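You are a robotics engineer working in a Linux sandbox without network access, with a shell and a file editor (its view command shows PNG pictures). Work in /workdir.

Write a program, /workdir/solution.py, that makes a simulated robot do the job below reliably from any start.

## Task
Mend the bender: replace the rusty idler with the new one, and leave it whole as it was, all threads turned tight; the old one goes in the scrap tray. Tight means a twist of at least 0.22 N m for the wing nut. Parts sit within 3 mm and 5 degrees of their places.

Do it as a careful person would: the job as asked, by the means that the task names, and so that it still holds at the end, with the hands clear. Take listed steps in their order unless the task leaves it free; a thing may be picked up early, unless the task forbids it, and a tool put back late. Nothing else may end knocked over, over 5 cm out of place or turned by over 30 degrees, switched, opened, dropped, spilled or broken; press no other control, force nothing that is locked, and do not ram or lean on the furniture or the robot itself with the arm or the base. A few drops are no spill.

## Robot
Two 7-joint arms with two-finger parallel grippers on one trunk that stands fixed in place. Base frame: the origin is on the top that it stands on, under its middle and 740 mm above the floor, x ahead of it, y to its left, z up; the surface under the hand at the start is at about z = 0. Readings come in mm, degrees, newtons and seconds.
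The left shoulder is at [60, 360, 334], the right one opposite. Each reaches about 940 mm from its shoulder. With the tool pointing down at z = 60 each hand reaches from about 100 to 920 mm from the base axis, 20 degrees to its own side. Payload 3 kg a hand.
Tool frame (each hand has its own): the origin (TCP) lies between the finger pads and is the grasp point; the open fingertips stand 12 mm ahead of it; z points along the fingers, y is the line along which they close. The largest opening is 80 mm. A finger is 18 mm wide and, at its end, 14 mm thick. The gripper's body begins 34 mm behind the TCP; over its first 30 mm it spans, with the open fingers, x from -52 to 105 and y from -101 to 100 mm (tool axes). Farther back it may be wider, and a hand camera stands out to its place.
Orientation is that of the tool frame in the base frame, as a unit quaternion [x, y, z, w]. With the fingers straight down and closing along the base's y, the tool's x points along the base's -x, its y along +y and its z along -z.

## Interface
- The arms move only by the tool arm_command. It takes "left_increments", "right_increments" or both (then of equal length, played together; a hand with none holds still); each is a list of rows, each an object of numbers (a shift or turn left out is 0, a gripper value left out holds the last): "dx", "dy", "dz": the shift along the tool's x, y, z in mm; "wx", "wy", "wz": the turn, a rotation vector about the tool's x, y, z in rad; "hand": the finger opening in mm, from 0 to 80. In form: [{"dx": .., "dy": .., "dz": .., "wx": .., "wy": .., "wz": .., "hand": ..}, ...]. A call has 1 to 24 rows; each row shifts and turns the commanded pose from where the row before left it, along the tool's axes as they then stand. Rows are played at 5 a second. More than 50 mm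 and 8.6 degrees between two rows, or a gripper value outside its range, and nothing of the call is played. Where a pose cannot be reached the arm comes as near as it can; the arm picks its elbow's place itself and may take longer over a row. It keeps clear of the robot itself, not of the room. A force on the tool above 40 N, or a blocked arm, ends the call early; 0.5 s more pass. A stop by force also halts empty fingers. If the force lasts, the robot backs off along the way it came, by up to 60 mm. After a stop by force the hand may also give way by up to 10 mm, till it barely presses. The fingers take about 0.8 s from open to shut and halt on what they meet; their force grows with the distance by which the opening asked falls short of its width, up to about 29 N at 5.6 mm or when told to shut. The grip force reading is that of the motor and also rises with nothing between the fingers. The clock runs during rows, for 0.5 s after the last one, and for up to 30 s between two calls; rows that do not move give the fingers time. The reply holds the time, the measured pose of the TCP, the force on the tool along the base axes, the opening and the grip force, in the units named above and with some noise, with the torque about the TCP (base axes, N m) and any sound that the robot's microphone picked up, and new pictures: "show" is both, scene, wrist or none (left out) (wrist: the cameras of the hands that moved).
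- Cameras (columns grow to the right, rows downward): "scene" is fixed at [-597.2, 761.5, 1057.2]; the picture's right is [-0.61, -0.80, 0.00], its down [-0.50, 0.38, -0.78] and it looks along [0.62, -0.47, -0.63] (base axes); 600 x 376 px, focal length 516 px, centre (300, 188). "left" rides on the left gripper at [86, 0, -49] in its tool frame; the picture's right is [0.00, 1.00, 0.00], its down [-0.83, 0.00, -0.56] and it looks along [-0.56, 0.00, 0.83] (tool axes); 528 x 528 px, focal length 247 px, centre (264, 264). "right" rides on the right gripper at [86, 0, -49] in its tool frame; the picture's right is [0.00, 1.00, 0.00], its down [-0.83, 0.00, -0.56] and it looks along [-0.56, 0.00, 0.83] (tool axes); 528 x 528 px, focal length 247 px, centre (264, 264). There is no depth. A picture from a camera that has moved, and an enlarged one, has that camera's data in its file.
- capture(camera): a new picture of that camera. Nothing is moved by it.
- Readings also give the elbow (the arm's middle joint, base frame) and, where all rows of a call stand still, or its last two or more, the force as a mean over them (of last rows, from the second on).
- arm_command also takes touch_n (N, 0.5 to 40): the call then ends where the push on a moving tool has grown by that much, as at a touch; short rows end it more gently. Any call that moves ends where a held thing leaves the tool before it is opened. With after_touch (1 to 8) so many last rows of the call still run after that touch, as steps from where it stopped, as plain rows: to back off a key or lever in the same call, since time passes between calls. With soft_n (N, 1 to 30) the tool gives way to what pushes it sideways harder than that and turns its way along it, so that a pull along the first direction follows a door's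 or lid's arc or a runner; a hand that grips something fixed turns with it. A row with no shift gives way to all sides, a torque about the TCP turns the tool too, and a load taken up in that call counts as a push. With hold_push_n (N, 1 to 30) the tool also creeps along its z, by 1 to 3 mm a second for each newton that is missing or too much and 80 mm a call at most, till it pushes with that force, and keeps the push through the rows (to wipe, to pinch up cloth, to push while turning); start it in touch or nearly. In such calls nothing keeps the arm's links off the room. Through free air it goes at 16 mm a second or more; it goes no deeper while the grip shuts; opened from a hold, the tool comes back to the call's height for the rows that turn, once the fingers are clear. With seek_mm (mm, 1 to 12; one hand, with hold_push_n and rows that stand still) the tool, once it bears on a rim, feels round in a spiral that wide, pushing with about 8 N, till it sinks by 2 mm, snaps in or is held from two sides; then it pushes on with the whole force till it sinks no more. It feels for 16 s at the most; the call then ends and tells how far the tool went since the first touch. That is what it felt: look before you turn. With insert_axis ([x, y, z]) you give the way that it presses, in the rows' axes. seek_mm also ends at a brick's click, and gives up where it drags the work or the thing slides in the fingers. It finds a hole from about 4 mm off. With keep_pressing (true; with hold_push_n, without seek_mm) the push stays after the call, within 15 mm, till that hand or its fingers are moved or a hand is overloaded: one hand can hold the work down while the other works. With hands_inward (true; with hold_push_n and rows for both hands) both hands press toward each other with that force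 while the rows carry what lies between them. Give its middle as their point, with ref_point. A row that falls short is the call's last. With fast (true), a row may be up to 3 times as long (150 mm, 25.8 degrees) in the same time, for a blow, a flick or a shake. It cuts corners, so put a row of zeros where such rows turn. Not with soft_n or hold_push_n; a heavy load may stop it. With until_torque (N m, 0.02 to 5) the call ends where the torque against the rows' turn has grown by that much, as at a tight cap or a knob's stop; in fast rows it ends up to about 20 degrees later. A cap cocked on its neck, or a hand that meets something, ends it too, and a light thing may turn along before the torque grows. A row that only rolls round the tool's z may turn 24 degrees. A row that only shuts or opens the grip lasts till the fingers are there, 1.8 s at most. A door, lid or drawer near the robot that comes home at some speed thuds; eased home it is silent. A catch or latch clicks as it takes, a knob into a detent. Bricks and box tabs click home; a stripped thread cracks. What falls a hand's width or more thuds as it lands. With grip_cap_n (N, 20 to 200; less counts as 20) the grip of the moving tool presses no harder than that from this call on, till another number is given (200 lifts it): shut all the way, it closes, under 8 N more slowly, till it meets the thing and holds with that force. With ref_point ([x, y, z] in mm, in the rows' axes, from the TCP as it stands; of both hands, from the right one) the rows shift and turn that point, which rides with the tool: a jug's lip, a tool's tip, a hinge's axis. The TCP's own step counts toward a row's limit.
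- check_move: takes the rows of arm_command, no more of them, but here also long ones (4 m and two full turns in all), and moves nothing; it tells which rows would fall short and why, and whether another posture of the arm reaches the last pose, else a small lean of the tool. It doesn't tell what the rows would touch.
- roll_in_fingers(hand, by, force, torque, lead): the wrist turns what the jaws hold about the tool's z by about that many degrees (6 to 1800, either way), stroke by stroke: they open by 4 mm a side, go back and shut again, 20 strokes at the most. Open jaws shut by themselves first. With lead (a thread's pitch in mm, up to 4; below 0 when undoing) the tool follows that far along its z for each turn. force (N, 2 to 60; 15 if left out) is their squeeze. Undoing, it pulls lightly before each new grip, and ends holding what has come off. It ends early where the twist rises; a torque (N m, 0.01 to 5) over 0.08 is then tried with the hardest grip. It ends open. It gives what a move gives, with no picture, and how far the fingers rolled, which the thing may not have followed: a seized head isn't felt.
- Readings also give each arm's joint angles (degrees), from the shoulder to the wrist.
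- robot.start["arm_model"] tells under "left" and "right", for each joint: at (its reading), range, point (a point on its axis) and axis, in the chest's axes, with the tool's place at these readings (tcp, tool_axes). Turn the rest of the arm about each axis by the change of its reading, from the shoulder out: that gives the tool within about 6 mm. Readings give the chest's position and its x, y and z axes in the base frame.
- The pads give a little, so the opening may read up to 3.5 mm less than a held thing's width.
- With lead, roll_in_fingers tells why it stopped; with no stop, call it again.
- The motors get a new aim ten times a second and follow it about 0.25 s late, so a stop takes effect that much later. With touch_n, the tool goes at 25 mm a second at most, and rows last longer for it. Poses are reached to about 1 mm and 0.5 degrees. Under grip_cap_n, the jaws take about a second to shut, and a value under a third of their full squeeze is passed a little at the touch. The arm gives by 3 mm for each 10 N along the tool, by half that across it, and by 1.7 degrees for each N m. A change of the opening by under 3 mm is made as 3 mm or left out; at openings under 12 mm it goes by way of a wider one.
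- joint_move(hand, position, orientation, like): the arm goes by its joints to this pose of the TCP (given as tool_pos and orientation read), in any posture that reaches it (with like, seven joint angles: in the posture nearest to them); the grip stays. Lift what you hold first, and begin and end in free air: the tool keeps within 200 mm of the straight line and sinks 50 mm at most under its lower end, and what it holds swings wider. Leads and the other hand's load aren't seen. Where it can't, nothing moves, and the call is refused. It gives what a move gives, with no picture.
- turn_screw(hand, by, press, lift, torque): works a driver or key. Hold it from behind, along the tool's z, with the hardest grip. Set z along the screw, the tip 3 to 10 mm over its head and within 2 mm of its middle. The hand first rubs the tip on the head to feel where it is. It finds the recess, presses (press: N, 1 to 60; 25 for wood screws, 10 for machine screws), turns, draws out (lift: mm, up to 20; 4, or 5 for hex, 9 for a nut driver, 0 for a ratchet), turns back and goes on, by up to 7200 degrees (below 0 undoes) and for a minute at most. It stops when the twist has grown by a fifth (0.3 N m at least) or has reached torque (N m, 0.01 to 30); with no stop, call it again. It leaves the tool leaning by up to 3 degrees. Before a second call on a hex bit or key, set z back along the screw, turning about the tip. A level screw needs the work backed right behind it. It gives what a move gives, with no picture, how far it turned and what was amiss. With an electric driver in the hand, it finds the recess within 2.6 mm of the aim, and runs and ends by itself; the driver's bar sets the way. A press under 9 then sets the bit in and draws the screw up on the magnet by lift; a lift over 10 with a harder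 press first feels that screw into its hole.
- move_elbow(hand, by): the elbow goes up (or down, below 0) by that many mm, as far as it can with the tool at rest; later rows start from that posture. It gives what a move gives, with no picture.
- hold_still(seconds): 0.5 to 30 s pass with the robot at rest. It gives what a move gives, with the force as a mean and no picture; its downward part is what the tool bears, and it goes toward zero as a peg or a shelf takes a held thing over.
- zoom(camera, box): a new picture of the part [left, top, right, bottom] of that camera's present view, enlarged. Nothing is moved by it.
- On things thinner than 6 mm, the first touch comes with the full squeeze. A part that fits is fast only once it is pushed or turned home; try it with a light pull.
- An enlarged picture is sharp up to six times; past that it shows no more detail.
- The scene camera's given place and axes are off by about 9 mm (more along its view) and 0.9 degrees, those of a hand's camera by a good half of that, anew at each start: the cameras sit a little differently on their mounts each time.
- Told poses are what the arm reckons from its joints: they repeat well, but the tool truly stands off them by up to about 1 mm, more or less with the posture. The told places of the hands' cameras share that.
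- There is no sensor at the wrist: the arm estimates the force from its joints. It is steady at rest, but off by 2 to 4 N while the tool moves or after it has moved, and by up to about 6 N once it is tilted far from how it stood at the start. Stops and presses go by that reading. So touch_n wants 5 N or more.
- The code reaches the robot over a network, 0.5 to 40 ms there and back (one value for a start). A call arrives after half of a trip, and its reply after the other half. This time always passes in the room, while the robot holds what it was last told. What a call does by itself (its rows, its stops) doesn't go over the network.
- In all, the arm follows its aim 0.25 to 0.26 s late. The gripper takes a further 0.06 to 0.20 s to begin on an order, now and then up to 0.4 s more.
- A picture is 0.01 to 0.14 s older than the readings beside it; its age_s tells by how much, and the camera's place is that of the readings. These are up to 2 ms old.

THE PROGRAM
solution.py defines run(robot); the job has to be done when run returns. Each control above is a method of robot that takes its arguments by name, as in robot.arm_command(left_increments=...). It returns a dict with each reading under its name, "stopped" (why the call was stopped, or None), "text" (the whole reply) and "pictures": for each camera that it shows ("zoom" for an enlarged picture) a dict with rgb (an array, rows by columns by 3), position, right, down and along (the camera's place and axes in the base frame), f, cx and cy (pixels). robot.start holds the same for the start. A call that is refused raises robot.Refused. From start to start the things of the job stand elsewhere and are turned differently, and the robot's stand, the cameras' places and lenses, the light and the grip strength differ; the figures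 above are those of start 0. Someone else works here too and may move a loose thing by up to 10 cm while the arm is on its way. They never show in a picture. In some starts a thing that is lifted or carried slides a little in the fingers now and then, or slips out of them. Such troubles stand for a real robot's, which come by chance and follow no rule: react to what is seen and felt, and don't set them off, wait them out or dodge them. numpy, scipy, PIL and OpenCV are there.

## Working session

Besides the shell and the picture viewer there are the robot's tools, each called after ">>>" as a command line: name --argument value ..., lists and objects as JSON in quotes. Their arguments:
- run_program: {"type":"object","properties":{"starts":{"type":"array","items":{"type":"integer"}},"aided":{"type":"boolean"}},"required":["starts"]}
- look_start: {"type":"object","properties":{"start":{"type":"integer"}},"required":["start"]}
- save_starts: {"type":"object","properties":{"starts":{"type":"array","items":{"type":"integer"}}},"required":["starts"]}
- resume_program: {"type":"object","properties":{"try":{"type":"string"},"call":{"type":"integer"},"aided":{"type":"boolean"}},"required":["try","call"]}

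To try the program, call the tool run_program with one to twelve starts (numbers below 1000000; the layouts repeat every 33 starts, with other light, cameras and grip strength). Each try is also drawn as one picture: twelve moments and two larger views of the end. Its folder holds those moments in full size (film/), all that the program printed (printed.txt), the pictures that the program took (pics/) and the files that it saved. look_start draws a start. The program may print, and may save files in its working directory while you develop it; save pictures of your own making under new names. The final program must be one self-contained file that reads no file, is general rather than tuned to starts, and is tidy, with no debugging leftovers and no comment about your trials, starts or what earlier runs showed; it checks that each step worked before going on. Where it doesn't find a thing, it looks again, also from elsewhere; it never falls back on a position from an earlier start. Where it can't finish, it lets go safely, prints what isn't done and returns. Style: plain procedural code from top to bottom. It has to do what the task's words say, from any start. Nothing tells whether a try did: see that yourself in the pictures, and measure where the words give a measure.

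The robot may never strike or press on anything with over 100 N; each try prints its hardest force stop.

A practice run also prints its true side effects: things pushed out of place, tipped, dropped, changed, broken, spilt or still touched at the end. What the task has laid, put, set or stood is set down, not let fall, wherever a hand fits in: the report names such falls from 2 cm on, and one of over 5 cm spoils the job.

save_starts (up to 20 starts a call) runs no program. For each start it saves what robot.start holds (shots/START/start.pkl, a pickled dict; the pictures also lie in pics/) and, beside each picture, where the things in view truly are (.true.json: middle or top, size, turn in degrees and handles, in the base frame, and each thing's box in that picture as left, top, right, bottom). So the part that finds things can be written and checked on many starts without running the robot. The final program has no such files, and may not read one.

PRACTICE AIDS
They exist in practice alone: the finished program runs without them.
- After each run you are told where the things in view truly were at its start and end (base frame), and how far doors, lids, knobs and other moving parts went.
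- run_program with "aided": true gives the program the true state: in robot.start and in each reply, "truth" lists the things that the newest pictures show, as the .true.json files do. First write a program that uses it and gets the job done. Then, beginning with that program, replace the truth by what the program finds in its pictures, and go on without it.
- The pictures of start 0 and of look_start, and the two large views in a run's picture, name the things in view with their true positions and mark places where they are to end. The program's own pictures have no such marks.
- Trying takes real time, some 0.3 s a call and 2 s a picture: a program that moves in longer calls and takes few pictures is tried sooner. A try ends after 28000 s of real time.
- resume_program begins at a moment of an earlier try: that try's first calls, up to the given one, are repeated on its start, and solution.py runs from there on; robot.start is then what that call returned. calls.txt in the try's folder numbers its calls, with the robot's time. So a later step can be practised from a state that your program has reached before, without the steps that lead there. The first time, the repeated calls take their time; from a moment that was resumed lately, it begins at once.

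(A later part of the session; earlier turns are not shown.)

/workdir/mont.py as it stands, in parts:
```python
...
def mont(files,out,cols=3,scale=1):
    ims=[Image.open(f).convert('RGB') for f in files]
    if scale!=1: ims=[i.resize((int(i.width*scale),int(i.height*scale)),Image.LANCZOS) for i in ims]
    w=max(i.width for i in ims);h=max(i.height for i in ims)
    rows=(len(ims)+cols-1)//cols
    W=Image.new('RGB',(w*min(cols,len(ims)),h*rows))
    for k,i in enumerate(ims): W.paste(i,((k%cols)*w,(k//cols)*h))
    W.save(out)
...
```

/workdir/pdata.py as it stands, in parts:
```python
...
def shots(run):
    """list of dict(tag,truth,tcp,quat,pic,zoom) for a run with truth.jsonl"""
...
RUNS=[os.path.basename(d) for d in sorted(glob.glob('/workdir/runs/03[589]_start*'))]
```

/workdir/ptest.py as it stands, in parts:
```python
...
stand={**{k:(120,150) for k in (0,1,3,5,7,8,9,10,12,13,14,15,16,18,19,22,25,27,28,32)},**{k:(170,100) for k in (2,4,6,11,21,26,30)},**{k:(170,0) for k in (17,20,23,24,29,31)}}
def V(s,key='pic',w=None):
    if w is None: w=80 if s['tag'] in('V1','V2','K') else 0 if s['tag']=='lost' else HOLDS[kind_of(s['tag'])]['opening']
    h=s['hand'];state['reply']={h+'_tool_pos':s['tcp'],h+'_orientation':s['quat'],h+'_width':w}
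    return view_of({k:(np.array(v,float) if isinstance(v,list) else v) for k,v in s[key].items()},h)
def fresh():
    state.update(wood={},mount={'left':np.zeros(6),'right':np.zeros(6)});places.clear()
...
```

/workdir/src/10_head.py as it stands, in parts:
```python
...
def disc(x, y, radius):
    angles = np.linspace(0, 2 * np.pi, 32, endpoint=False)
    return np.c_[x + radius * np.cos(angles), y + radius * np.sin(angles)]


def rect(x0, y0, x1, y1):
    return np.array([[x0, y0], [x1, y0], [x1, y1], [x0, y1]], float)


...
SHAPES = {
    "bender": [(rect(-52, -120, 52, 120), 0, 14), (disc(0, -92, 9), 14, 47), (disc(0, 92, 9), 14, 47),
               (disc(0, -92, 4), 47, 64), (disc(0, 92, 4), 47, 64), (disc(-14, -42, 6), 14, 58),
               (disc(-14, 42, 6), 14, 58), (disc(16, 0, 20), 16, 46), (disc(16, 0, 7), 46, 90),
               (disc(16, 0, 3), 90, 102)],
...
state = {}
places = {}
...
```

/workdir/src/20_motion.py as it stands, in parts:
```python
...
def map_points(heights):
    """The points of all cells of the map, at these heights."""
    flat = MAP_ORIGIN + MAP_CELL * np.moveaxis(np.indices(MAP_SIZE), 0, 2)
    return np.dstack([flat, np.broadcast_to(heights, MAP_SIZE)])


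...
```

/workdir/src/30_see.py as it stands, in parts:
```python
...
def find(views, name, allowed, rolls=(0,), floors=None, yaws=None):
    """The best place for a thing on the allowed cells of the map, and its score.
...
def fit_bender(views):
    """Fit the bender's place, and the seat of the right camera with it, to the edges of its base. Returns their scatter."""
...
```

```bash
cd /workdir && cat src/40_handle.py
```

```text
# ---------------------------------------------------------------- choosing grips and spots

def on_bender(x, y, z, yaw=0):
    bender = places["bender"]
    return np.r_[bender[:2] + turned([x, y], bender[3]), z, bender[3] + yaw]


def bearing(hand, spot):
    """Direction of a spot from a hand's shoulder."""
    return np.degrees(np.arctan2(*(spot[:2] - SHOULDERS[hand])[::-1]))


def easy_yaw(hand, spot):
    """The yaw at which the last joint stands in the middle of its range."""
    return bearing(hand, spot) + (45 if hand == "right" else -45)


def arm_span(hand, pose):
    """Distance from the shoulder to the wrist."""
    return np.linalg.norm(pose[:3] - 217 * tool_axes(pose)[:, 2] - np.r_[SHOULDERS[hand], 334])


def pose_at(name, place, yaw, tilt, back=0):
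    """The pose that holds a part at a place, `back` mm off its axis; a crank on the bench lies askew."""
    kind = kind_of(name)
    askew = kind == "crank" and place[2] < 5
    higher = 1.5 * askew + np.clip(0.7 * (abs(tilt - 10) - 35), 0, 8)
    pose = np.r_[place[:2], place[2] + HOLDS[kind]["height"] + higher, yaw, tilt + CRANK_LEAN * askew]
    return shifted(pose, *turned([back * np.sign(tilt), 0], yaw))


def poses_at(hand, name, place, heights, tilt, turn, back=0):
    """Poses that hold a part at a place and clear all else, the easiest first.

    turn is the hand's yaw against the part's own, or None where any will do.
    """
    middle = easy_yaw(hand, place)
    if turn is None:
        yaws = middle + np.arange(-150, 151, 6)
    else:
        period = 180 if kind_of(name) == "nut" else 360
        yaws = middle + wrap(place[3] + turn - middle, period) + period * np.array([-1, 0, 1])
    points = hand_points(HOLDS[kind_of(name)]["opening"])
    rated = []
    for yaw in yaws[np.abs(yaws - middle) <= 150]:
        pose = pose_at(name, place, yaw, tilt, back)
        failed = any(np.all(np.abs(pose - other) < [20, 20, 20, 10, 3]) for other in state["failed poses"])
        way_out = [pose, *backed_off(pose, HOLDS[kind_of(name)]["lift"])]
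        if not failed and 300 < arm_span(hand, pose) < 802 and clearance(heights[0], points, way_out) > 0:
            roomy = [clearance(wider, points, [pose]) > 0 for wider in heights[1:]]
            rated.append((abs(yaw - middle) - 60 * sum(roomy), pose))
    return [pose for _, pose in sorted(rated, key=lambda pair: pair[0])]


def height_maps(name):
    return [height_map(without=[name], margin=margin) for margin in (2, 6, 14)]


def in_reach(hand, name, pose):
    raised, hover = backed_off(pose, HOLDS[kind_of(name)]["lift"])
    return any(reaches(hand, [*way, raised, pose]) for way in crossings(hand, hover))


def free_spots(name):
    """Places on the bare bench for a part, the handiest for the right arm first."""
    heights = height_map(without=[name], margin=28)
    heights[~state["bare bench"]] = 1
    cramped = height_map(without=[name], margin=116) > 50
    yaws = {"plate": (0, 90, 180, 270), "crank": (0, 45, 90, -45)}.get(kind_of(name), (0,))
    rated = []
    for yaw in yaws:
        origin = np.array([0, 0, 0, yaw], float)
        upright = np.zeros(5)
        footprint = load_points(name, origin, upright) @ tool_axes(upright).T
        footprint = np.vstack([footprint, footprint / 2])
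        for x in range(150, 481, 15):
            for y in range(-450, 451, 15):
                spot = origin + [x, y, 0, 0]
                reach = np.linalg.norm(spot[:2] - SHOULDERS["right"])
                if 305 < reach < 720 and height_at(heights, spot[:3] + footprint).max() == 0:
                    crowding = sum(max(130 - np.linalg.norm(spot[:2] - place[:2]), 0)
                                   for other, place in places.items() if other != name and place[2] < 5)
                    rated.append((np.linalg.norm(spot[:2] - on_bender(130, -150, 0)[:2])
                                  + 2 * max(340 - reach, 0) + crowding + 150 * height_at(cramped, spot), spot))
    return [spot for _, spot in sorted(rated, key=lambda pair: pair[0])]


def put_poses(hand, name, targets, heights, tilt, turn, back=0):
    """Pairs of a target and a pose for it; on the bench a round part or a nut may face any way."""
    for target in targets:
        any_way = kind_of(name) == "nut"
        for pose in poses_at(hand, name, target, heights, tilt, None if any_way else turn, back)[:2]:
            yield (np.r_[target[:3], pose[3] - turn] if any_way else target), pose


def choose_grip(name, targets, grips):
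    """The first of the grips (hand, tilt, back) that serves both where the part is and at one of the targets."""
    heights = height_maps(name)
    for tight, (hand, tilt, back), turn in product((False, True), grips, HOLDS[kind_of(name)]["turns"]):
        sources = poses_at(hand, name, places[name], heights if tight else heights[1:], tilt, turn, back)
        pose = next((pose for pose in sources[:6] if in_reach(hand, name, pose)), None)
        if pose is None:
            continue
        goals = islice(put_poses(hand, name, targets, heights, tilt, turn, back), 6)
        if not targets or any(in_reach(hand, name, goal) for _, goal in goals):
            return dict(name=name, hand=hand, tilt=tilt, back=back, turn=turn, pose=pose)
    return None


# ---------------------------------------------------------------- taking and putting

def descend(hand, pose, force=8, mm=3):
    """Go gently down to a pose; returns how far above it the hand came to bear on something."""
    for _ in range(3):
        if not guarded(hand, pose, mm=mm, touch_n=force):
            break
        lowest = here(hand)[2]
        guarded(hand, shifted(here(hand), z=-1.5), mm=1)
        if here(hand)[2] > lowest - 0.7:
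            break
    return here(hand)[2] - pose[2]


def guarded(hand, *way, **options):
    """A move with a part in the fingers: the part has to be there afterwards."""
    stopped = move(hand, *way, **options)
    check_held()
    return stopped


def check_held():
    grip = state["held"]
    if grip and abs(reading(grip["hand"], "width") - HOLDS[kind_of(grip["name"])]["width"]) > 3:
        state["held"] = None
        places[grip["name"]] = np.r_[here(grip["hand"])[:2], 0, places[grip["name"]][3]]
        raise Setback(f"the {grip['name']} slipped out of the fingers")


def approach(hand, pose, lift):
    """Go to the spot from which a pose is reached; a pose that gives trouble on the way is not tried again."""
    raised, hover = backed_off(pose, lift)
    state["failed poses"].append(pose)
    arrived = travel(hand, hover, then=[raised, pose])
    state["failed poses"].pop()
    return arrived


def reach_down(hand, pose, lift):
    state["failed poses"].append(pose)
    follow(hand, [shifted(pose, z=lift)])
    if move(hand, shifted(pose, z=10), touch_n=12) or move(hand, pose, touch_n=12):
        raise Setback("the fingers met something on the way down")
    follow(hand, [pose])
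    state["failed poses"].pop()


def take(grip):
    """Close the fingers on a part, after a last look at it if it lies loose."""
    name, hand, pose = grip["name"], grip["hand"], grip["pose"]
    hold = HOLDS[kind_of(name)]
    if not approach(hand, pose, hold["lift"]):
        raise Setback(f"no way leads to the {name}")
    spread(hand, hold["opening"])
    if places[name][2] < 5:
        change = look_again(hand, name)
        if np.abs(change).max() > 8:
            raise Setback(f"the {name} is not where it was")
        pose = shifted(pose, change[0], change[1], 0, 0 if grip["turn"] is None else change[3])
    reach_down(hand, pose, hold["lift"])
    if abs(shut(hand) - hold["width"]) > 2:
        raise Setback(f"the fingers did not close on the {name}")
    state["held"] = dict(grip, load=load_points(name, places[name], pose))
    state["parked"].discard(name)
    rep(hand, 'took ' + name)


def lift_out():
    grip = state["held"]
    hand = grip["hand"]
    raised, hover = backed_off(here(hand), HOLDS[kind_of(grip["name"])]["lift"])
    if guarded(hand, shifted(here(hand), z=14), mm=2) or guarded(hand, raised, mm=8):
        raise Setback(f"the {grip['name']} does not come free")
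    rep(hand, ' lifted')
    follow(hand, [hover])


def carry_to(goals):
    """Carry the held part to just above the first of the (place, pose) pairs that a way leads to."""
    grip = state["held"]
    untwist()
    for place, pose in islice(goals, 12):
        lift = HOLDS[kind_of(grip["name"])]["lift"]
        if approach(grip["hand"], pose, lift):
            follow(grip["hand"], [shifted(pose, z=lift)])
            return place, pose
    raise Setback(f"no way leads to a place for the {grip['name']}")


def goals_for(targets):
    grip = state["held"]
    return put_poses(grip["hand"], grip["name"], targets, height_maps(grip["name"]),
                     grip["tilt"], grip["turn"], grip["back"])


def let_go(place):
    grip = state["held"]
    hand, hold = grip["hand"], HOLDS[kind_of(grip["name"])]
    places[grip["name"]], state["held"] = place, None
    play(hand, [{"hand": hold["opening"]}])
    follow(hand, backed_off(here(hand), hold["lift"]))


def set_down(targets):
    """Stand the held part on the bench or in the tray."""
    hand, name = state["held"]["hand"], state["held"]["name"]
    place, pose = carry_to(goals_for(targets))
    guarded(hand, shifted(pose, z=12), touch_n=12)
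    gap = descend(hand, shifted(pose, z=-5), force=6, mm=1.5) - 5
    rep(hand, 'set %s gap %.1f' % (name, gap))
    if gap > 10:
        raise Setback(f"something lies under the {name}")
    state["parked"].add(name)
    let_go(np.r_[place[:2] + here(hand)[:2] - pose[:2], place[2:]])


def seek(hand, push=10, radius=4):
    """Feel round for the pin under the held part."""
    down = tool_frame(hand)[1].T @ [0, 0, -1]
    play(hand, [{}] * 4, hold_push_n=push, seek_mm=radius, insert_axis=down.tolist())
    rep(hand, ' seek')
    check_held()


def slide_on(seat):
    """Lower the held part over its pins to its seat; where it hangs, feel for them and wiggle it."""
    hand, name = state["held"]["hand"], state["held"]["name"]
    _, pose = carry_to(goals_for([seat]))
    for attempt in range(6):
        gap = descend(hand, np.r_[here(hand)[:2] if attempt else pose[:2], pose[2] - 4, here(hand)[3:]]) - 4
        rep(hand, 'slide %s gap %.1f' % (name, gap))
        if gap < 4 or (kind_of(name) == "cap" and gap < 8):
            return
        if attempt % 2 == 0 and kind_of(name) in ("plate", "crank"):
            swing = 3 if kind_of(name) == "plate" else 12
            start = here(hand)
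            for yaw in np.array([0.3, -0.3, 0.6, -0.6, 1, -1, 0]) * swing:
                guarded(hand, np.r_[here(hand)[:3], start[3] + yaw, start[4]], degrees=swing / 3)
                if here(hand)[2] < start[2] - 1.2:
                    break
            rep(hand, ' wiggled')
        else:
            seek(hand)
    raise Setback(f"the {name} does not go onto its seat")


def press_home():
    """Push the held cap down until it snaps."""
    for _ in range(12):
        guarded("right", shifted(here("right"), z=-2), mm=1)
        rep('right', ' press')
        if "snap" in state["reply"]["text"]:
            return
        if state["reply"]["stopped"] or reading("right", "wrist_force")[2] > 38:
            break
    raise Setback("the cap does not snap on")


# ---------------------------------------------------------------- the wing nuts

def clear_yaws(name, seat):
    """Stretches of yaw (tilt, low, high) in which the hand clears everything at a nut, the best first.

    A tilted hand may have its camera turned away from the shoulder; the wrist manages that best wound clockwise.
    """
    heights, points = height_map(without=[name], margin=2), hand_points(HOLDS["nut"]["opening"])
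    stretches = []
    for tilt, least, most in ((0, -140, 140), (16, -140, 140), (32, -250, 110)):
        yaws = easy_yaw("right", seat) + np.arange(least, most + 1, 2)
        poses = [pose_at(name, seat, yaw, tilt) for yaw in yaws]
        clear = [clearance(heights, points, [pose]) > 0 and arm_span("right", pose) > 315 for pose in poses]
        edges = np.flatnonzero(np.diff(np.r_[0, clear, 0])).reshape(-1, 2)
        spans = [yaws[first:last] for first, last in edges if last - first > 25]
        found = [(tilt, max(span[0], span.mean() - 84), min(span[-1], span.mean() + 84)) for span in spans]
        stretches += sorted(found, key=lambda stretch: stretch[1] - stretch[2])
    return stretches


def narrow_swing(name, yaw):
    """Give up an end of the hand's swing at a nut if the hand has just fallen short of it."""
    swing, short = state["swing"][name], yaw - here("right")[3]
    if abs(short) > 3:
        swing[2 if short > 0 else 1] -= np.sign(short) * min(abs(short) + 2, swing[2] - swing[1] - 46)


def stroke_to(name, yaw, **options):
    """Turn the held nut to a yaw of the hand, following its thread."""
    start, nut, swing = here("right"), places[name], state["swing"][name]
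    rise = (yaw - start[3]) / 360 * THREAD_PITCH
    stopped = move("right", np.r_[start[:2], start[2] + rise, yaw, swing[0]], **options)
    reached = here("right")[3]
    nut += [0, 0, (reached - start[3]) / 360 * THREAD_PITCH, reached - start[3]]
    if not stopped:
        narrow_swing(name, yaw)
    rep('right', 'stroke %.0f %.1f' % (reached - start[3], nut[2]))
    return stopped


def next_hold(wings, start, end):
    """The yaw nearest to `start` at which the fingers can take the hub between the wings, or the wing tips."""
    for yaw in np.linspace(start, end, int(abs(end - start)) + 1)[:-10]:
        if not 20 < abs(wrap(wings - yaw, 180)) < 80:
            return yaw
    return start


def grasp_nut(name, start, end):
    """Swing the open hand back for a stroke from yaw `start` to `end`, and shut it. True if it has the hub.

    The width tells how the wings stand: pads that shut beside the hub push them to within 21 degrees.
    """
    nut, tilt = places[name], state["swing"][name][0]
    pose = pose_at(name, nut, next_hold(nut[3], start, end), tilt)
    if move("right", pose, degrees=12 if tilt else 20, fast=True):
        raise Setback(f"the hand met something at the {name}")
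    narrow_swing(name, pose[3])
    pose[3] = here("right")[3]
    if np.abs(here("right") - pose).max() > 1:
        move("right", pose)
    width = shut("right")
    if width < 12:
        raise Setback(f"the {name} is not between the fingers")
    slant = wrap(nut[3] - here("right")[3], 180)
    expected = (0, 21) if width < 18 else (70, 90) if width > 35 else (21, 70)
    nut[3] += np.copysign(np.clip(abs(slant), *expected), slant) - slant
    rep('right', '  grasp %.0f' % slant)
    return width < 18


def comes_off():
    """Pull lightly at the held nut: a free one follows, one on its thread does not."""
    start = here("right")
    move("right", shifted(start, z=4), mm=2)
    rose = here("right")[2] - start[2]
    rep('right', '  pull %.1f' % rose)
    if rose < 2.2:
        move("right", shifted(here("right"), z=-4), mm=2)
    return rose >= 2.2


def reach_nut(name, seat):
    """Bring the open hand down round a nut on its stud, leaning as little as leaves it room to swing."""
    hold = HOLDS["nut"]
    untwist()
    for tilt, low, high in clear_yaws(name, seat):
        pose = pose_at(name, places[name], (low + high) / 2, tilt)
        if approach("right", pose, hold["lift"]):
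            state["swing"][name] = [tilt, low, high]
            log('range', state["swing"][name])
            spread("right", hold["opening"])
            reach_down("right", pose, hold["lift"])
            return
    raise Setback(f"the hand has no room to turn the {name}")


def unscrew(name, seat):
    """Undo a wing nut stroke by stroke, until it is free in the fingers."""
    reach_nut(name, seat)
    swing, nut = state["swing"][name], places[name]
    for _ in range(90):
        by_hub = grasp_nut(name, swing[1], swing[2])
        stroke_to(name, swing[2])
        if by_hub and nut[2] > seat[2] + 6 and comes_off():
            yaw = here("right")[3]
            state["held"] = dict(name=name, hand="right", tilt=swing[0], back=0, turn=wrap(yaw - nut[3], 180),
                                 load=load_points(name, nut, pose_at(name, nut, yaw, swing[0])))
            return
        spread("right", HOLDS["nut"]["opening"])
        if nut[2] > seat[2] + 11:
            break
    raise Setback(f"the {name} does not come off")


def start_thread(name, seat):
    """Set the held nut on its stud and turn it until the thread has caught it."""
    tilt, low, high = state["swing"][name]
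    tip = seat + [0, 0, 8, 0]
    turn = state["held"]["turn"]
    _, pose = carry_to(iter([(tip, pose_at(name, tip, high - 2, tilt))]))
    for attempt in range(4):
        gap = descend("right", np.r_[here("right")[:2] if attempt else pose[:2], pose[2] - 4, pose[3:]], force=6, mm=1.5) - 4
        rep('right', 'nut on gap %.1f' % gap)
        if attempt:
            seek("right", push=8, radius=3)
        start = here("right")
        guarded("right", np.r_[start[:2], start[2] - 0.5, max(low, start[3] - 120), tilt])
        rep('right', ' turned')
        guarded("right", shifted(here("right"), z=1.5))
        if not comes_off():
            stroke = here("right")[3] - start[3]
            places[name] = np.r_[seat[:2], tip[2] - 0.5 + stroke / 360 * THREAD_PITCH, here("right")[3] - turn]
            state["held"] = None
            return
        guarded("right", np.r_[here("right")[:2], pose[2] + 6, pose[3:]])
    raise Setback(f"the {name} does not catch its thread")


def tighten(name, seat):
    """Run a nut down its thread and twist it home; the twist is read as the drop in torque on letting go."""
    swing, nut, hold = state["swing"][name], places[name], HOLDS["nut"]
    wanted = 0.4
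    for _ in range(90):
        spread("right", hold["opening"])
        by_hub = grasp_nut(name, swing[2], swing[1])
        if nut[2] > seat[2] + 1.6:
            stroke_to(name, swing[1])
            continue
        if stroke_to(name, swing[1], degrees=4, until_torque=0.4 if by_hub else 0.25):
            stroke_to(name, max(here("right")[3] - (8 if by_hub else 3), swing[1]), degrees=2)
        nut[2] = max(nut[2], seat[2])
        loaded = reading("right", "torque")[2]
        play("right", [{"hand": hold["opening"]}])
        twist = loaded - reading("right", "torque")[2]
        log('   twist %.2f' % twist, by_hub)
        if twist > wanted:
            follow("right", backed_off(here("right"), hold["lift"]))
            return
        if twist > 0.12:
            wanted = max(wanted - 0.04, 0.28)
            nut[3] = here("right")[3] + 25 if by_hub else nut[3]
    raise Setback(f"the {name} does not come tight")
```

```bash
cd /workdir && cat src/50_run.py src/aided.py src/dev.py t_aid.py t_fetch.py mk.sh res.sh sumlog.sh offl.py layouts.py pdata.py ptest.py mont.py; ls runs | tail -50
```

```text
# ---------------------------------------------------------------- the job

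PLAIN_GRIPS = [("right", tilt, 0) for tilt in (0, 10, -10, 20, -20)]
STEEP_TILTS = sorted(range(-35, 61, 5), key=abs)
ALL_GRIPS = {hand: [(hand, tilt, back) for back in (0, 7) for tilt in STEEP_TILTS] for hand in SHOULDERS}


def pick_up(name, targets, grips):
    """Take a part with one of the grips that also serves at one of the targets; False if there is none."""
    grip = choose_grip(name, targets, grips)
    if grip:
        log('grip', grip)
        take(grip)
        lift_out()
    return bool(grip)


def handy_spots(name, grips):
    """Free spots from which one of the grips can take a part again with room to spare."""
    heights, turn = height_maps(name)[1:], HOLDS[kind_of(name)]["turns"][0]
    any_way = None if kind_of(name) == "nut" else turn
    spots = free_spots(name)
    handy = (spot for spot in spots if poses_at("right", name, spot, heights, grips[0][1], any_way))
    return list(islice(handy, 40)) or spots


def relay(name, grips):
    """Move a part that stands awkwardly to a handy spot, by any grip of either hand."""
    spots = handy_spots(name, grips)
    idler = kind_of(name) == "idler"
    untwist(limit=25)
    if places[name][1] > 150 and places[name][2] < 5:
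        stand_aside(places[name])
    if not pick_up(name, spots, ALL_GRIPS["right"][:None if idler else 13]):
        if not (idler and travel("right", np.array([330, -400, 330, 0, 0])) and pick_up(name, spots, ALL_GRIPS["left"])):
            raise Setback(f"no grip reaches the {name}")
    set_down(spots)
    stand_aside(places["bender"] + [0, 92, 0, 0])


def fetch(name, targets, grips=PLAIN_GRIPS):
    untwist()
    if not pick_up(name, targets, grips):
        relay(name, grips)
        if not pick_up(name, targets, grips):
            raise Setback(f"no grip reaches the {name}")


def park(name):
    places.pop(f"room for the {name}", None)
    if name not in state["parked"]:
        spots = handy_spots(name, PLAIN_GRIPS)
        fetch(name, spots)
        set_down(spots)


def park_nut(name, seat):
    if places[name][2] < 5:
        park(name)
    else:
        unscrew(name, seat)
        lift_out()
        set_down(handy_spots(name, [("right", state["swing"][name][0], 0)]))


def scrap(name):
    tray = places["tray"]
    targets = [np.r_[tray[:2] + turned([x, y], tray[3]), 4, 0] for x in (0, 15, 26) for y in (0, 20, 40, -20)]
    fetch(name, targets, PLAIN_GRIPS + [("right", 32, 0), ("right", -30, 0)])
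    set_down(targets)


def fit(name, seat):
    fetch(name, [seat])
    slide_on(seat)
    if name == "cap":
        press_home()
    let_go(seat.copy())


def fit_nut(name, seat):
    if places[name][2] < 5:
        fetch(name, [], [("right", state["swing"][name][0], 0)])
        start_thread(name, seat)
    else:
        reach_nut(name, seat)
    tighten(name, seat)


def job_steps():
    side = state["rusty side"]
    seats = {"cap": on_bender(16, 0, 92), "crank": on_bender(16, 0, 67), "plate": on_bender(16, 0, 47),
             "near nut": on_bender(0, -92, 53, 90), "far nut": on_bender(0, 92, 53, 90),
             "rusty idler": on_bender(-14, 42 * side, 16), "good idler": on_bender(-14, -42 * side, 16)}
    for name, seat in seats.items():
        places.setdefault(name, seat.copy())
    if places["plate"][2] > 5 and not state["parked"]:
        places["room for the plate"] = free_spots("plate")[0]
    return [(park, "cap"), (park, "crank"), (park_nut, "near nut", seats["near nut"]),
            (park_nut, "far nut", seats["far nut"]), (park, "plate"), (scrap, "rusty idler"),
            (fit, "new idler", seats["rusty idler"]), (fit, "plate", seats["plate"]),
            (fit_nut, "far nut", seats["far nut"]), (fit_nut, "near nut", seats["near nut"]),
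            (fit, "crank", seats["crank"]), (fit, "cap", seats["cap"])]


def free_hands():
    """After a setback: stand a held part on the bench, open the fingers and back away."""
    grip = state["held"]
    if grip and not grip.get("stuck"):
        try:
            if here(grip["hand"])[2] < 150:
                lift_out()
            set_down(free_spots(grip["name"]))
        except Setback as setback:
            log('SETBACK again', setback)
    state["held"] = None
    for hand in SHOULDERS:
        if here(hand)[2] < 150:
            spread(hand, max(reading(hand, "width") + 12, 52) if reading(hand, "width") < 60 else 72)
            move(hand, *backed_off(here(hand), 30), touch_n=20)
# ---- aided stand-ins
def true_place(t):
    c=np.array(t['centre'],float);yaw=t['yaw'];z=t['foot_top_z'][0]
    if t['name']=='top plate': return np.r_[c[:2]+turned([14,0],yaw+90),z,yaw+90]
    if t['name']=='crank': return np.r_[c[:2]-turned([40.5 if z<5 else 39,0],yaw),z,yaw]
    if t['name'] in('scrap tray',): return np.r_[c[:2],0,yaw+90]
    if t['name']=='leaflet': return np.r_[c[:2],0,yaw+90]
    return np.r_[c[:2],z,yaw]
TN={'cap':'shaft cap','crank':'crank','plate':'top plate','near nut':'wing nut','far nut':'wing nut','new idler':'idler','rusty idler':'rusty idler'}
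def look_again(hand,name):
    r=cap(hand,name)
    if kind_of(name)!='plate':
        p=r['pictures'][hand];d=places[name][:3]+[0,0,15]-p['position']
        if name=='crank': d=d+np.r_[turned([35,0],places[name][3]),10]
        u,v=[p[c]+p['f']*(d@p[a])/(d@p['along']) for c,a in(('cx','right'),('cy','down'))];h=130 if name=='crank' else 66
        u,v=np.clip([u,v],h,528-h)
        state['robot'].zoom(camera=hand,box=[int(u-h),int(v-h),int(u+h),int(v+h)])
    ts=[t for t in r['truth'] if t['name']==TN[name] and t['foot_top_z'][0]<10]
    if not ts: raise Setback('not seen '+name)
    t=min(ts,key=lambda t:np.linalg.norm(true_place(t)[:2]-places[name][:2]))
    p=true_place(t);ch=p-places[name];ch[2]=0
    ch[3]=0 if HOLDS[kind_of(name)]['turns']==(None,) else wrap(ch[3],180 if kind_of(name)=='nut' else 360)
    log('look',name,places[name],p,'tilt',t['tilt'],ch)
    if np.abs(ch[:2]).max()<2 and abs(ch[3])<3 and name in state['parked']: return np.zeros(4)
    places[name]=places[name]+ch
    return ch
def survey():
    for h in ('left','right'):
        p=here(h);follow(h,[np.r_[p[:2],400,p[3:]]])
    state['bench end']=750
    stand_aside(np.array([120,240.]))
    follow('right',[np.array([330,-120,400,0,25.])]);T=cap('right','V1')['truth']
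    follow('right',[np.array([330,230,400,0,25.])]);T+=cap('right','V2')['truth']
    T+=state['robot'].start['truth'];T=[t for t in T if 'centre' in t]
    get=lambda n:[true_place(t) for t in T if t['name']==n]
    p=get('top plate')[0];places['bender']=np.r_[p[:2]-[16,0],0,0]
    for d,z,yaw,tilt in (((40,0),200,0,20),((0,0),190,90,10),((-10,0),200,180,20)):
        follow('right',[np.r_[places['bender'][:2]+d,z,yaw,tilt]]);T+=[t for t in cap('right','K')['truth'] if 'centre' in t]
    places['tray']=get('scrap tray')[0];places['leaflet']=get('leaflet')[0]
    for i,d in enumerate(((320,-300),(340,-460))): places['%d hoop'%i]=on_bender(*d,0)
    state['bench end']=places['bender'][0]+460
    places['new idler']=[p for p in get('idler') if p[2]<5][0]
    bare=np.zeros(MAP_SIZE,bool);bare[:int((places['bender'][0]+400-MAP_ORIGIN[0])/2),:]=True
    state['bare bench']=bare
    state['rusty side']=-1
# ---- dev
np.set_printoptions(precision=1,suppress=True,linewidth=200)
import json
def log(*a):
    with open('log.txt','a') as f: print(*a,file=f)
def rep(hand,tag=''):
    r=state['reply']
    extra=[l[:110] for l in r['text'].split('\n') if not l.startswith(('time','left','right','chest','head pan','stopped','stops so far'))]
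    log(tag,'%.0f'%r['time'],here(hand),'F',*r[hand+'_wrist_force'],'Tz',r[hand+'_torque'][2],'w',r[hand+'_width'],[round(v) for v in r[hand+'_joint angles']] if state.get('q') else '','STOP '+str(r['stopped'])[8:80] if r['stopped'] else '',extra or '')
def begin(robot,yl=0,yr=0):
    state.update(robot=robot,reply=robot.start,yaw={'left':yl,'right':yr})
    here('left');here('right')
def cap(hand,tag=''):
    r=state['robot'].capture(camera=hand)
    with open('truth.jsonl','a') as f: f.write(json.dumps(dict(tag=tag,time=state['reply']['time'],truth=r.get('truth'),tcp=state['reply'][hand+'_tool_pos'],quat=state['reply'][hand+'_orientation']))+'\n')
    return r
class Counted:
    def __init__(s,r,n=0): s.r=r;s.n=n;s.start=r.start;s.Refused=r.Refused
    def __getattr__(s,k):
        f=getattr(s.r,k)
        def g(**kw):
            s.n+=1;return f(**kw)
        return g
def dump(i):
    import pickle
    d=dict(i=i,call=state['robot'].n,places=places,state={k:v for k,v in state.items() if k not in('robot',)})
    d['state']['reply']={k:v for k,v in state['reply'].items() if k not in('pictures','truth')}
    d['model']={k:state['robot'].start[k] for k in('arm_model','chest position')}
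    pickle.dump(d,open('state_%02d.pkl'%i,'wb'))
def restore(robot,blob):
    import pickle,base64,zlib
    d=pickle.loads(zlib.decompress(base64.b64decode(blob)))
    state.update(d['state']);places.update(d['places']);state['robot']=Counted(robot,d['call'])
    robot.start.update(d['model'])
    return d['i']
import time as _t
def run(robot):
    try: run0(robot)
    except Exception as e:
        import traceback;log(traceback.format_exc());print('CRASH',repr(e)[:100])
def run0(robot):
    if BLOB: first=restore(robot,BLOB)
    else:
        first=0;begin(Counted(robot));state.update(held=None,swing={},parked=set(),q=1);state['failed poses']=[]
        survey()
    for i,(step,*args) in enumerate(job_steps()):
        if i<first: continue
        if i>=LAST: break
        dump(i);t0=_t.process_time()
        for k in range(4):
            try:
                step(*args);break
            except Setback as e:
                log('SETBACK',e);rep('right');print(step.__name__,args[0],str(e)[:100])
                if k==3: return
                free_hands()
                if 'slipped' in str(e):
                    follow('right',[np.r_[here('right')[:2],200,here('right')[3:]]])
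                    T=[t for t in cap('right','lost')['truth'] if t['name']==TN[args[0]]];log('LOST',[(t.get('centre'),t.get('yaw'),t.get('tilt'),t.get('foot_top_z')) for t in T])
                    t=min(T,key=lambda t:np.linalg.norm(true_place(t)[:2]-places[args[0]][:2]));places[args[0]]=true_place(t)
        log('== done',i,step.__name__,args[0],'cpu %.1f'%(_t.process_time()-t0),'t',state['reply']['time'])
    dump(i+1 if i<LAST else i);print('all done')
import time as _t
def run(robot):
    try: run0(robot)
    except Exception as e:
        import traceback;log(traceback.format_exc());print('CRASH',repr(e)[:100])
def run0(robot):
    begin(Counted(robot));state.update(held=None,swing={},parked=set(),q=1);state['failed poses']=[]
    survey()
    steps=job_steps()
    def idl(name):
        keep={k:places.pop(k) for k in('plate','near nut','far nut','rusty idler')}
        try:
            untwist()
            g=choose_grip(name,[keep['rusty idler']],PLAIN_GRIPS);log('direct',g)
        finally: places.update(keep)
        if g:
            take(g);lift_out();set_down(handy_spots(name,PLAIN_GRIPS))
        else: relay(name,PLAIN_GRIPS)
    for i,(step,*args) in enumerate(steps[:2]+[(idl,'new idler')]):
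        dump(i);t0=_t.process_time();n0=state['robot'].n
        for k in range(5):
            try:
                step(*args);break
            except Setback as e:
                log('SETBACK',e);rep('right');print(step.__name__,args[0],str(e)[:100])
                if k==4: return
                free_hands()
                if 'slipped' in str(e):
                    follow('right',[np.r_[here('right')[:2],200,here('right')[3:]]])
                    T=[t for t in cap('right','lost')['truth'] if t['name']==TN[args[0]]];log('LOST',[(t.get('centre'),t.get('yaw'),t.get('tilt'),t.get('foot_top_z')) for t in T])
                    t=min(T,key=lambda t:np.linalg.norm(true_place(t)[:2]-places[args[0]][:2]));places[args[0]]=true_place(t)
        log('== done',i,step.__name__,args[0],'cpu %.1f'%(_t.process_time()-t0),'t',state['reply']['time'],'calls',state['robot'].n-n0)
    dump(3);print('all done')
#!/bin/bash
cd /workdir; cat src/[0-9]*.py src/dev.py ${AID-src/aided.py} t.py > solution.py; python3 -c "import ast;ast.parse(open('solution.py').read())"
#!/bin/bash
# usage: res.sh harness [run step] [last]   -> builds solution.py, prints call to resume at
cd /workdir; python3 - "$@" <<'PY'
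import sys,pickle,base64,zlib
h=sys.argv[1];blob=None;last=int(sys.argv[4]) if len(sys.argv)>4 else 99
if len(sys.argv)>3 and sys.argv[2]!='-':
    b=open('runs/%s/state_%02d.pkl'%(sys.argv[2],int(sys.argv[3])),'rb').read();print('resume',sys.argv[2],'call',pickle.loads(b)['call']);blob=base64.b64encode(zlib.compress(b)).decode()
open('t.py','w').write('BLOB=%r\nLAST=%d\n'%(blob,last)+open(h).read())
PY
./mk.sh
#!/bin/bash
# usage: sumlog.sh 'run glob' [pattern]
for d in /workdir/runs/$1; do echo "#### $d"; grep -E "${2:-==|SETB|range|STOP|posture|untwist|set |slide|wiggle|seek|look|nut on|Trace}" $d/log.txt | sed 's/np.float64//g; s/  */ /g' | cut -c1-${W:-170}; done
import numpy as np,pickle,sys
exec(open('/workdir/solution.py').read())
def loadstate(run,i):
    d=pickle.load(open(f'/workdir/runs/{run}/state_{i:02d}.pkl','rb'));state.update(d['state']);places.clear();places.update(d['places'])
    class R: start=d['model']
    state['robot']=R
import json,glob,numpy as np,pickle
exec(open('/workdir/solution.py').read())
stand={**{k:(120,150) for k in (0,1,3,5,7,8,9,10,12,13,14,15,16,18,19,22,25,27,28,32)},**{k:(170,100) for k in (2,4,6,11,21,26,30)},**{k:(170,0) for k in (17,20,23,24,29,31)}}
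def things(s):
    return [t for f in glob.glob(f'/workdir/shots/{s}/pics/*.true.json') for t in json.load(open(f))['things'] if 'centre' in t]
def layout(s):
    T=things(s);C=stand[s%33];places.clear()
    places['bender']=np.r_[C,0,0.];places['tray']=np.r_[C[0]+40,C[1]-320,0,0.]
    places['leaflet']=[true_place(t) for t in T if t['name']=='leaflet'][0]
    I=[true_place(t) for t in T if t['name']=='idler' and t['centre'][2]<20]
    places['new idler']=I[0] if I else np.array({9:[188,414,0,0.],16:[105,511,0,0.]}[s%33])
    for i,d in enumerate(((320,-300),(340,-460))): places['%d hoop'%i]=on_bender(*d,0)
    places['good idler']=on_bender(-14,42,16)
    state['bench end']=C[0]+460
    bare=np.zeros(MAP_SIZE,bool);bare[:int((C[0]+400-MAP_ORIGIN[0])/2),:]=True;state['bare bench']=bare
    state.update(held=None,swing={},parked=set());state['failed poses']=[]
    class R: start=pickle.load(open(f'/workdir/shots/{s}/start.pkl','rb'))
    state['robot']=R
import json,glob,os,numpy as np,cv2
from scipy.spatial.transform import Rotation
def shots(run):
    """list of dict(tag,truth,tcp,quat,pic,zoom) for a run with truth.jsonl"""
    d='/workdir/runs/'+run
    fs=sorted((f for f in glob.glob(d+'/pics/*.png') if not os.path.basename(f).startswith('000')),key=lambda f:int(os.path.basename(f).split('_')[0]))
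    rows=[json.loads(l) for l in open(d+'/truth.jsonl')];out=[]
    def ld(f):
        p=json.load(open(f[:-4]+'.json'));p['rgb']=cv2.imread(f)[...,::-1].copy();p['file']=f;return p
    for f in fs:
        if f.endswith('zoom.png'): out[-1]['zoom']=ld(f)
        elif not f.endswith('scene.png'):
            r=rows[len(out)];r['pic']=ld(f);r['hand']=f[:-4].split('_')[-1];out.append(r)
    return out
RUNS=[os.path.basename(d) for d in sorted(glob.glob('/workdir/runs/03[589]_start*'))]
import sys,time;sys.path.insert(0,'/workdir')
from pdata import *
exec(open('/workdir/solution.py').read())
stand={**{k:(120,150) for k in (0,1,3,5,7,8,9,10,12,13,14,15,16,18,19,22,25,27,28,32)},**{k:(170,100) for k in (2,4,6,11,21,26,30)},**{k:(170,0) for k in (17,20,23,24,29,31)}}
def V(s,key='pic',w=None):
    if w is None: w=80 if s['tag'] in('V1','V2','K') else 0 if s['tag']=='lost' else HOLDS[kind_of(s['tag'])]['opening']
    h=s['hand'];state['reply']={h+'_tool_pos':s['tcp'],h+'_orientation':s['quat'],h+'_width':w}
    return view_of({k:(np.array(v,float) if isinstance(v,list) else v) for k,v in s[key].items()},h)
def fresh():
    state.update(wood={},mount={'left':np.zeros(6),'right':np.zeros(6)});places.clear()
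def draw(view,name,place,step=None,scale=1):
    im=cv2.resize(view['rgb'][...,::-1].copy(),None,fx=scale,fy=scale,interpolation=cv2.INTER_CUBIC)
    for P,c in zip(marks(kind_of(name),place[4],step or GRAINS[kind_of(name)]),((0,255,0),(255,0,255))):
        for u,v in project(view,placed(P,place))*scale: cv2.circle(im,(int(u),int(v)),0,c,1)
    return im
import sys
from PIL import Image
def mont(files,out,cols=3,scale=1):
    ims=[Image.open(f).convert('RGB') for f in files]
    if scale!=1: ims=[i.resize((int(i.width*scale),int(i.height*scale)),Image.LANCZOS) for i in ims]
    w=max(i.width for i in ims);h=max(i.height for i in ims)
    rows=(len(ims)+cols-1)//cols
    W=Image.new('RGB',(w*min(cols,len(ims)),h*rows))
    for k,i in enumerate(ims): W.paste(i,((k%cols)*w,(k//cols)*h))
    W.save(out)
if __name__=='__main__':
    mont(sys.argv[3:],'/tmp/m.png',int(sys.argv[1]),float(sys.argv[2]))
024_start24
025_start1
025_start16
025_start24
025_start30
026_start0
027_start0
028_start0
029_start0
030_start0
030_start1
030_start17
030_start2
031_start1
032_start1
033_start0
033_start1
033_start17
033_start2
034_start0
034_start1
034_start15
034_start16
034_start17
034_start2
034_start23
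034_start30
035_start0
035_start1
035_start15
035_start16
035_start17
035_start2
035_start23
035_start30
036_start30
037_start30
038_start11
038_start12
038_start13
038_start14
038_start16
038_start2
038_start22
038_start25
038_start29
038_start3
038_start30
038_start8
039_start28
```

```bash
cd /workdir && python3 - <<'E'
from pdata import *
from mont import mont
S=shots('035_start1')
print([(s['tag'],'zoom' in s) for s in S])
mont([s['pic']['file'] for s in S[:5]]+['runs/035_start1/pics/000_scene.png' if os.path.exists('runs/035_start1/pics/000_scene.png') else 'start0/pics/000_scene.png'],'/tmp/m.png',3,1)
E
```

```text
[('V1', False), ('V2', False), ('K', False), ('K', False), ('K', False), ('new idler', True), ('new idler', True), ('plate', False), ('far nut', True), ('far nut', True), ('near nut', True), ('crank', True), ('cap', True)]
```

View /tmp/m.png

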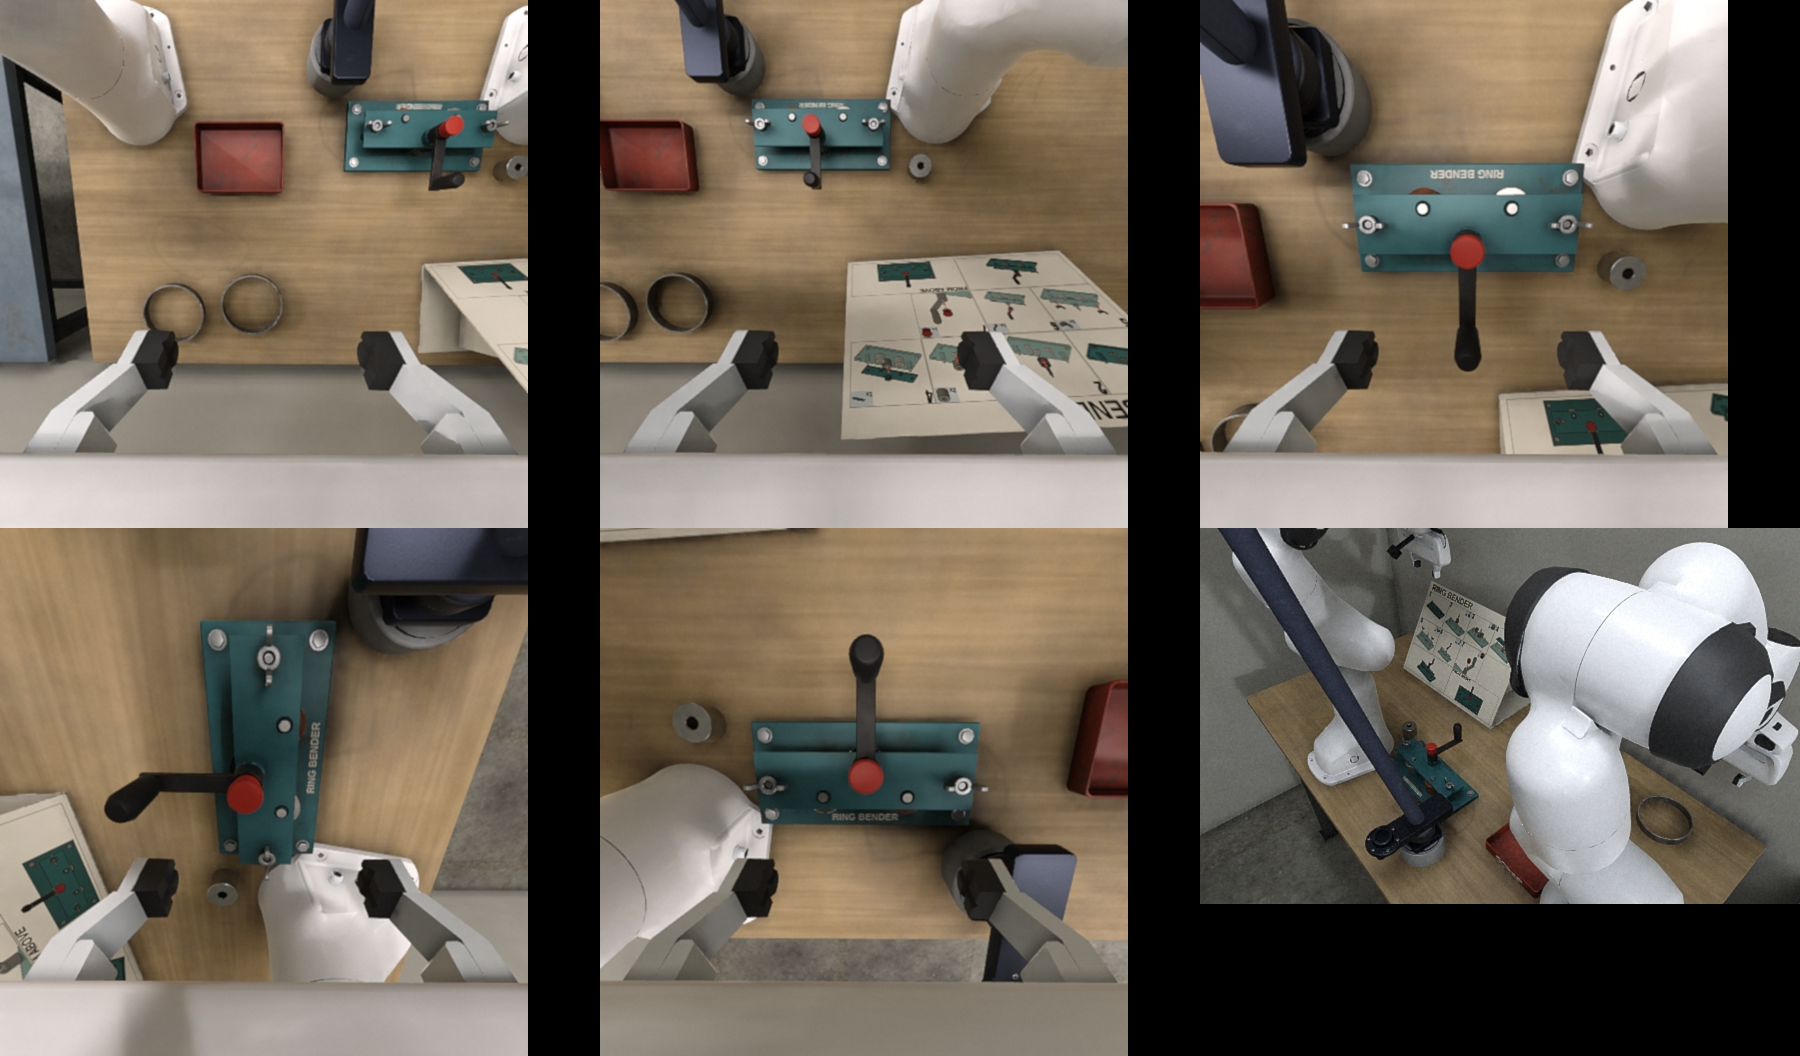

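```bash
cd /workdir && python3 - <<'E'
s=open('src/10_head.py').read()
s=s.replace('''    "bender": [(rect(-52, -120, 52, 120), 0, 14), (disc(0, -92, 9), 14, 47), (disc(0, 92, 9), 14, 47),
               (disc(0, -92, 4), 47, 64), (disc(0, 92, 4), 47, 64), (disc(-14, -42, 6), 14, 58),
               (disc(-14, 42, 6), 14, 58),''','''    "bender": [(rect(-60, -125, 60, 125), 0, 12), (disc(0, -92, 9), 12, 47), (disc(0, 92, 9), 12, 47),
               (disc(0, -92, 4), 47, 64), (disc(0, 92, 4), 47, 64), (disc(-14, -42, 6), 12, 58),
               (disc(-14, 42, 6), 12, 58),''')
open('src/10_head.py','w').write(s)
E
./res.sh t_aid.py - ; cat > /tmp/t1.py <<'E'
exec(open('/workdir/ptest.py').read())
np.set_printoptions(precision=1,suppress=True,linewidth=200)
for run in RUNS:
    S=shots(run);fresh();t0=time.time()
    vs=[V(s) for s in S[:5]]
    st=int(run.split('start')[1]);C=stand[st%33]
    P=map_points(0);allowed=(P[...,0]>40)&(P[...,0]<450)&(np.abs(P[...,1])<350)
    p,sc=find(vs[:2],'bender',allowed,yaws=(-90,90))
    places['bender']=p.copy();t1=time.time()
    e=fit_bender(vs)
    print(run,p[[0,1,3]]-[*C,0],'%.2f'%sc,'->',places['bender'][[0,1,3]]-[*C,0],'%.2f'%e,state['mount']['right'],state['bias'][1],'%.1f %.1f'%(t1-t0,time.time()-t1))
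E
python3 /tmp/t1.py
```

```text
035_start0 [-4.9  0.4  0.2] 0.34 -> [ 0.4  0.5 -0.1] 0.24 [-3.   2.4  9.6  0.2  0.2  0.3] 611 2.2 0.2
035_start1 [-1.1  2.6  0. ] 0.45 -> [-1.4  0.9  0.1] 0.24 [-2.   3.9 -8.2  0.1 -0.1 -0.1] 546 1.3 0.1
035_start15 [-0.4 -9.5  0.2] 0.41 -> [-0.3  0.4  0.1] 0.26 [ 5.9 -0.1  2.9  0.2  0.2  0.4] 595 1.3 0.2
035_start16 [ 0.5 -1.1  0.3] 0.46 -> [ 0.7  0.6 -0.1] 0.23 [ 1.1  0.2 -6.3 -0.2 -0.1  0.1] 542 1.3 0.1
035_start17 [-2.1  3.5 -0.1] 0.47 -> [0.8 1.  0. ] 0.28 [-4.  -1.2 -3.2 -0.5  0.3 -0. ] 572 1.6 0.2
035_start2 [-9.5 -6.8 -0.3] 0.42 -> [-0.5  0.9  0.1] 0.17 [ 1.   2.   0.4 -0.7  0.7  0. ] 578 1.8 0.1
035_start23 [-2.8  1.9  0. ] 0.50 -> [ 0.3  0.3 -0.1] 0.28 [-3.   2.1 -7.3 -0.3  0.2  0.1] 545 1.5 0.2
035_start30 [-4.9 -3.  -0.3] 0.48 -> [-0.   0.2  0.1] 0.26 [ 1.5  7.  -4.4  0.2  0.2 -0.5] 564 1.4 0.2
038_start11 [ 5.2  0.7 -0.1] 0.52 -> [ 0.3  0.5 -0. ] 0.31 [ 0.1  2.9 -7.4  0.7 -0.1 -0.4] 590 1.5 0.2
038_start12 [-6.9  0.9 -0.2] 0.38 -> [ 0.4  1.2 -0.1] 0.24 [ 1.8  3.9  2.  -0.4 -0.1 -0.5] 541 1.1 0.1
038_start13 [ 0.4 -6.2  0.1] 0.46 -> [ 0.5  0.5 -0.2] 0.20 [ 1.5  2.2 -2.1  0.2  0.3  0.2] 573 1.7 0.1
038_start14 [-8.4  0.7  0.2] 0.47 -> [ 0.2  0.8 -0.2] 0.14 [ 1.7  5.  -8.1 -0.7 -0.4  0.1] 606 1.3 0.2
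038_start16 [ 0.6 -1.8  0.1] 0.45 -> [ 0.4  1.1 -0.1] 0.25 [ 2.1  0.3 -5.4 -0.1 -0.2 -0. ] 540 1.3 0.1
038_start2 [-9.3 -6.8 -0. ] 0.44 -> [-0.6  1.4  0. ] 0.30 [ 0.3  2.   0.4 -0.8  0.8  0.1] 585 1.8 0.2
038_start22 [-0.5 -9.6  0.6] 0.36 -> [-0.5  0.1 -0.1] 0.26 [ 0.3 -2.7  4.6  0.   0.7  0.7] 593 1.2 0.2
038_start25 [0.5 3.9 0.5] 0.40 -> [ 0.5  0.7 -0. ] 0.26 [ 0.2 -2.9 -0.3 -0.2 -0.5 -0. ] 499 1.3 0.2
038_start29 [ 3.8 -4.9  0. ] 0.49 -> [ 0.5  0.5 -0.1] 0.27 [-2.1  0.7  0.3  0.5  0.8  0.5] 567 1.6 0.2
038_start3 [ 0.2 -4.7  0.1] 0.43 -> [ 0.6  0.5 -0.2] 0.09 [ 0.5 -0.7  2.5  0.1  0.3  0.3] 596 1.4 0.2
038_start30 [-4.6 -2.7 -0.3] 0.48 -> [0.  0.3 0. ] 0.26 [ 1.3  6.7 -4.8  0.1  0.2 -0.4] 559 1.5 0.2
038_start8 [ 5.4  0.1 -0.6] 0.46 -> [ 0.2  0.2 -0.1] 0.29 [ -4.7   2.2 -11.9   0.2   0.5  -0.3] 551 1.6 0.1
039_start28 [-0.1 -0.2  0.2] 0.35 -> [-0.   1.2 -0. ] 0.21 [-1.1 -3.9  6.6 -0.1  0.2  0.1] 614 1.4 0.2
```

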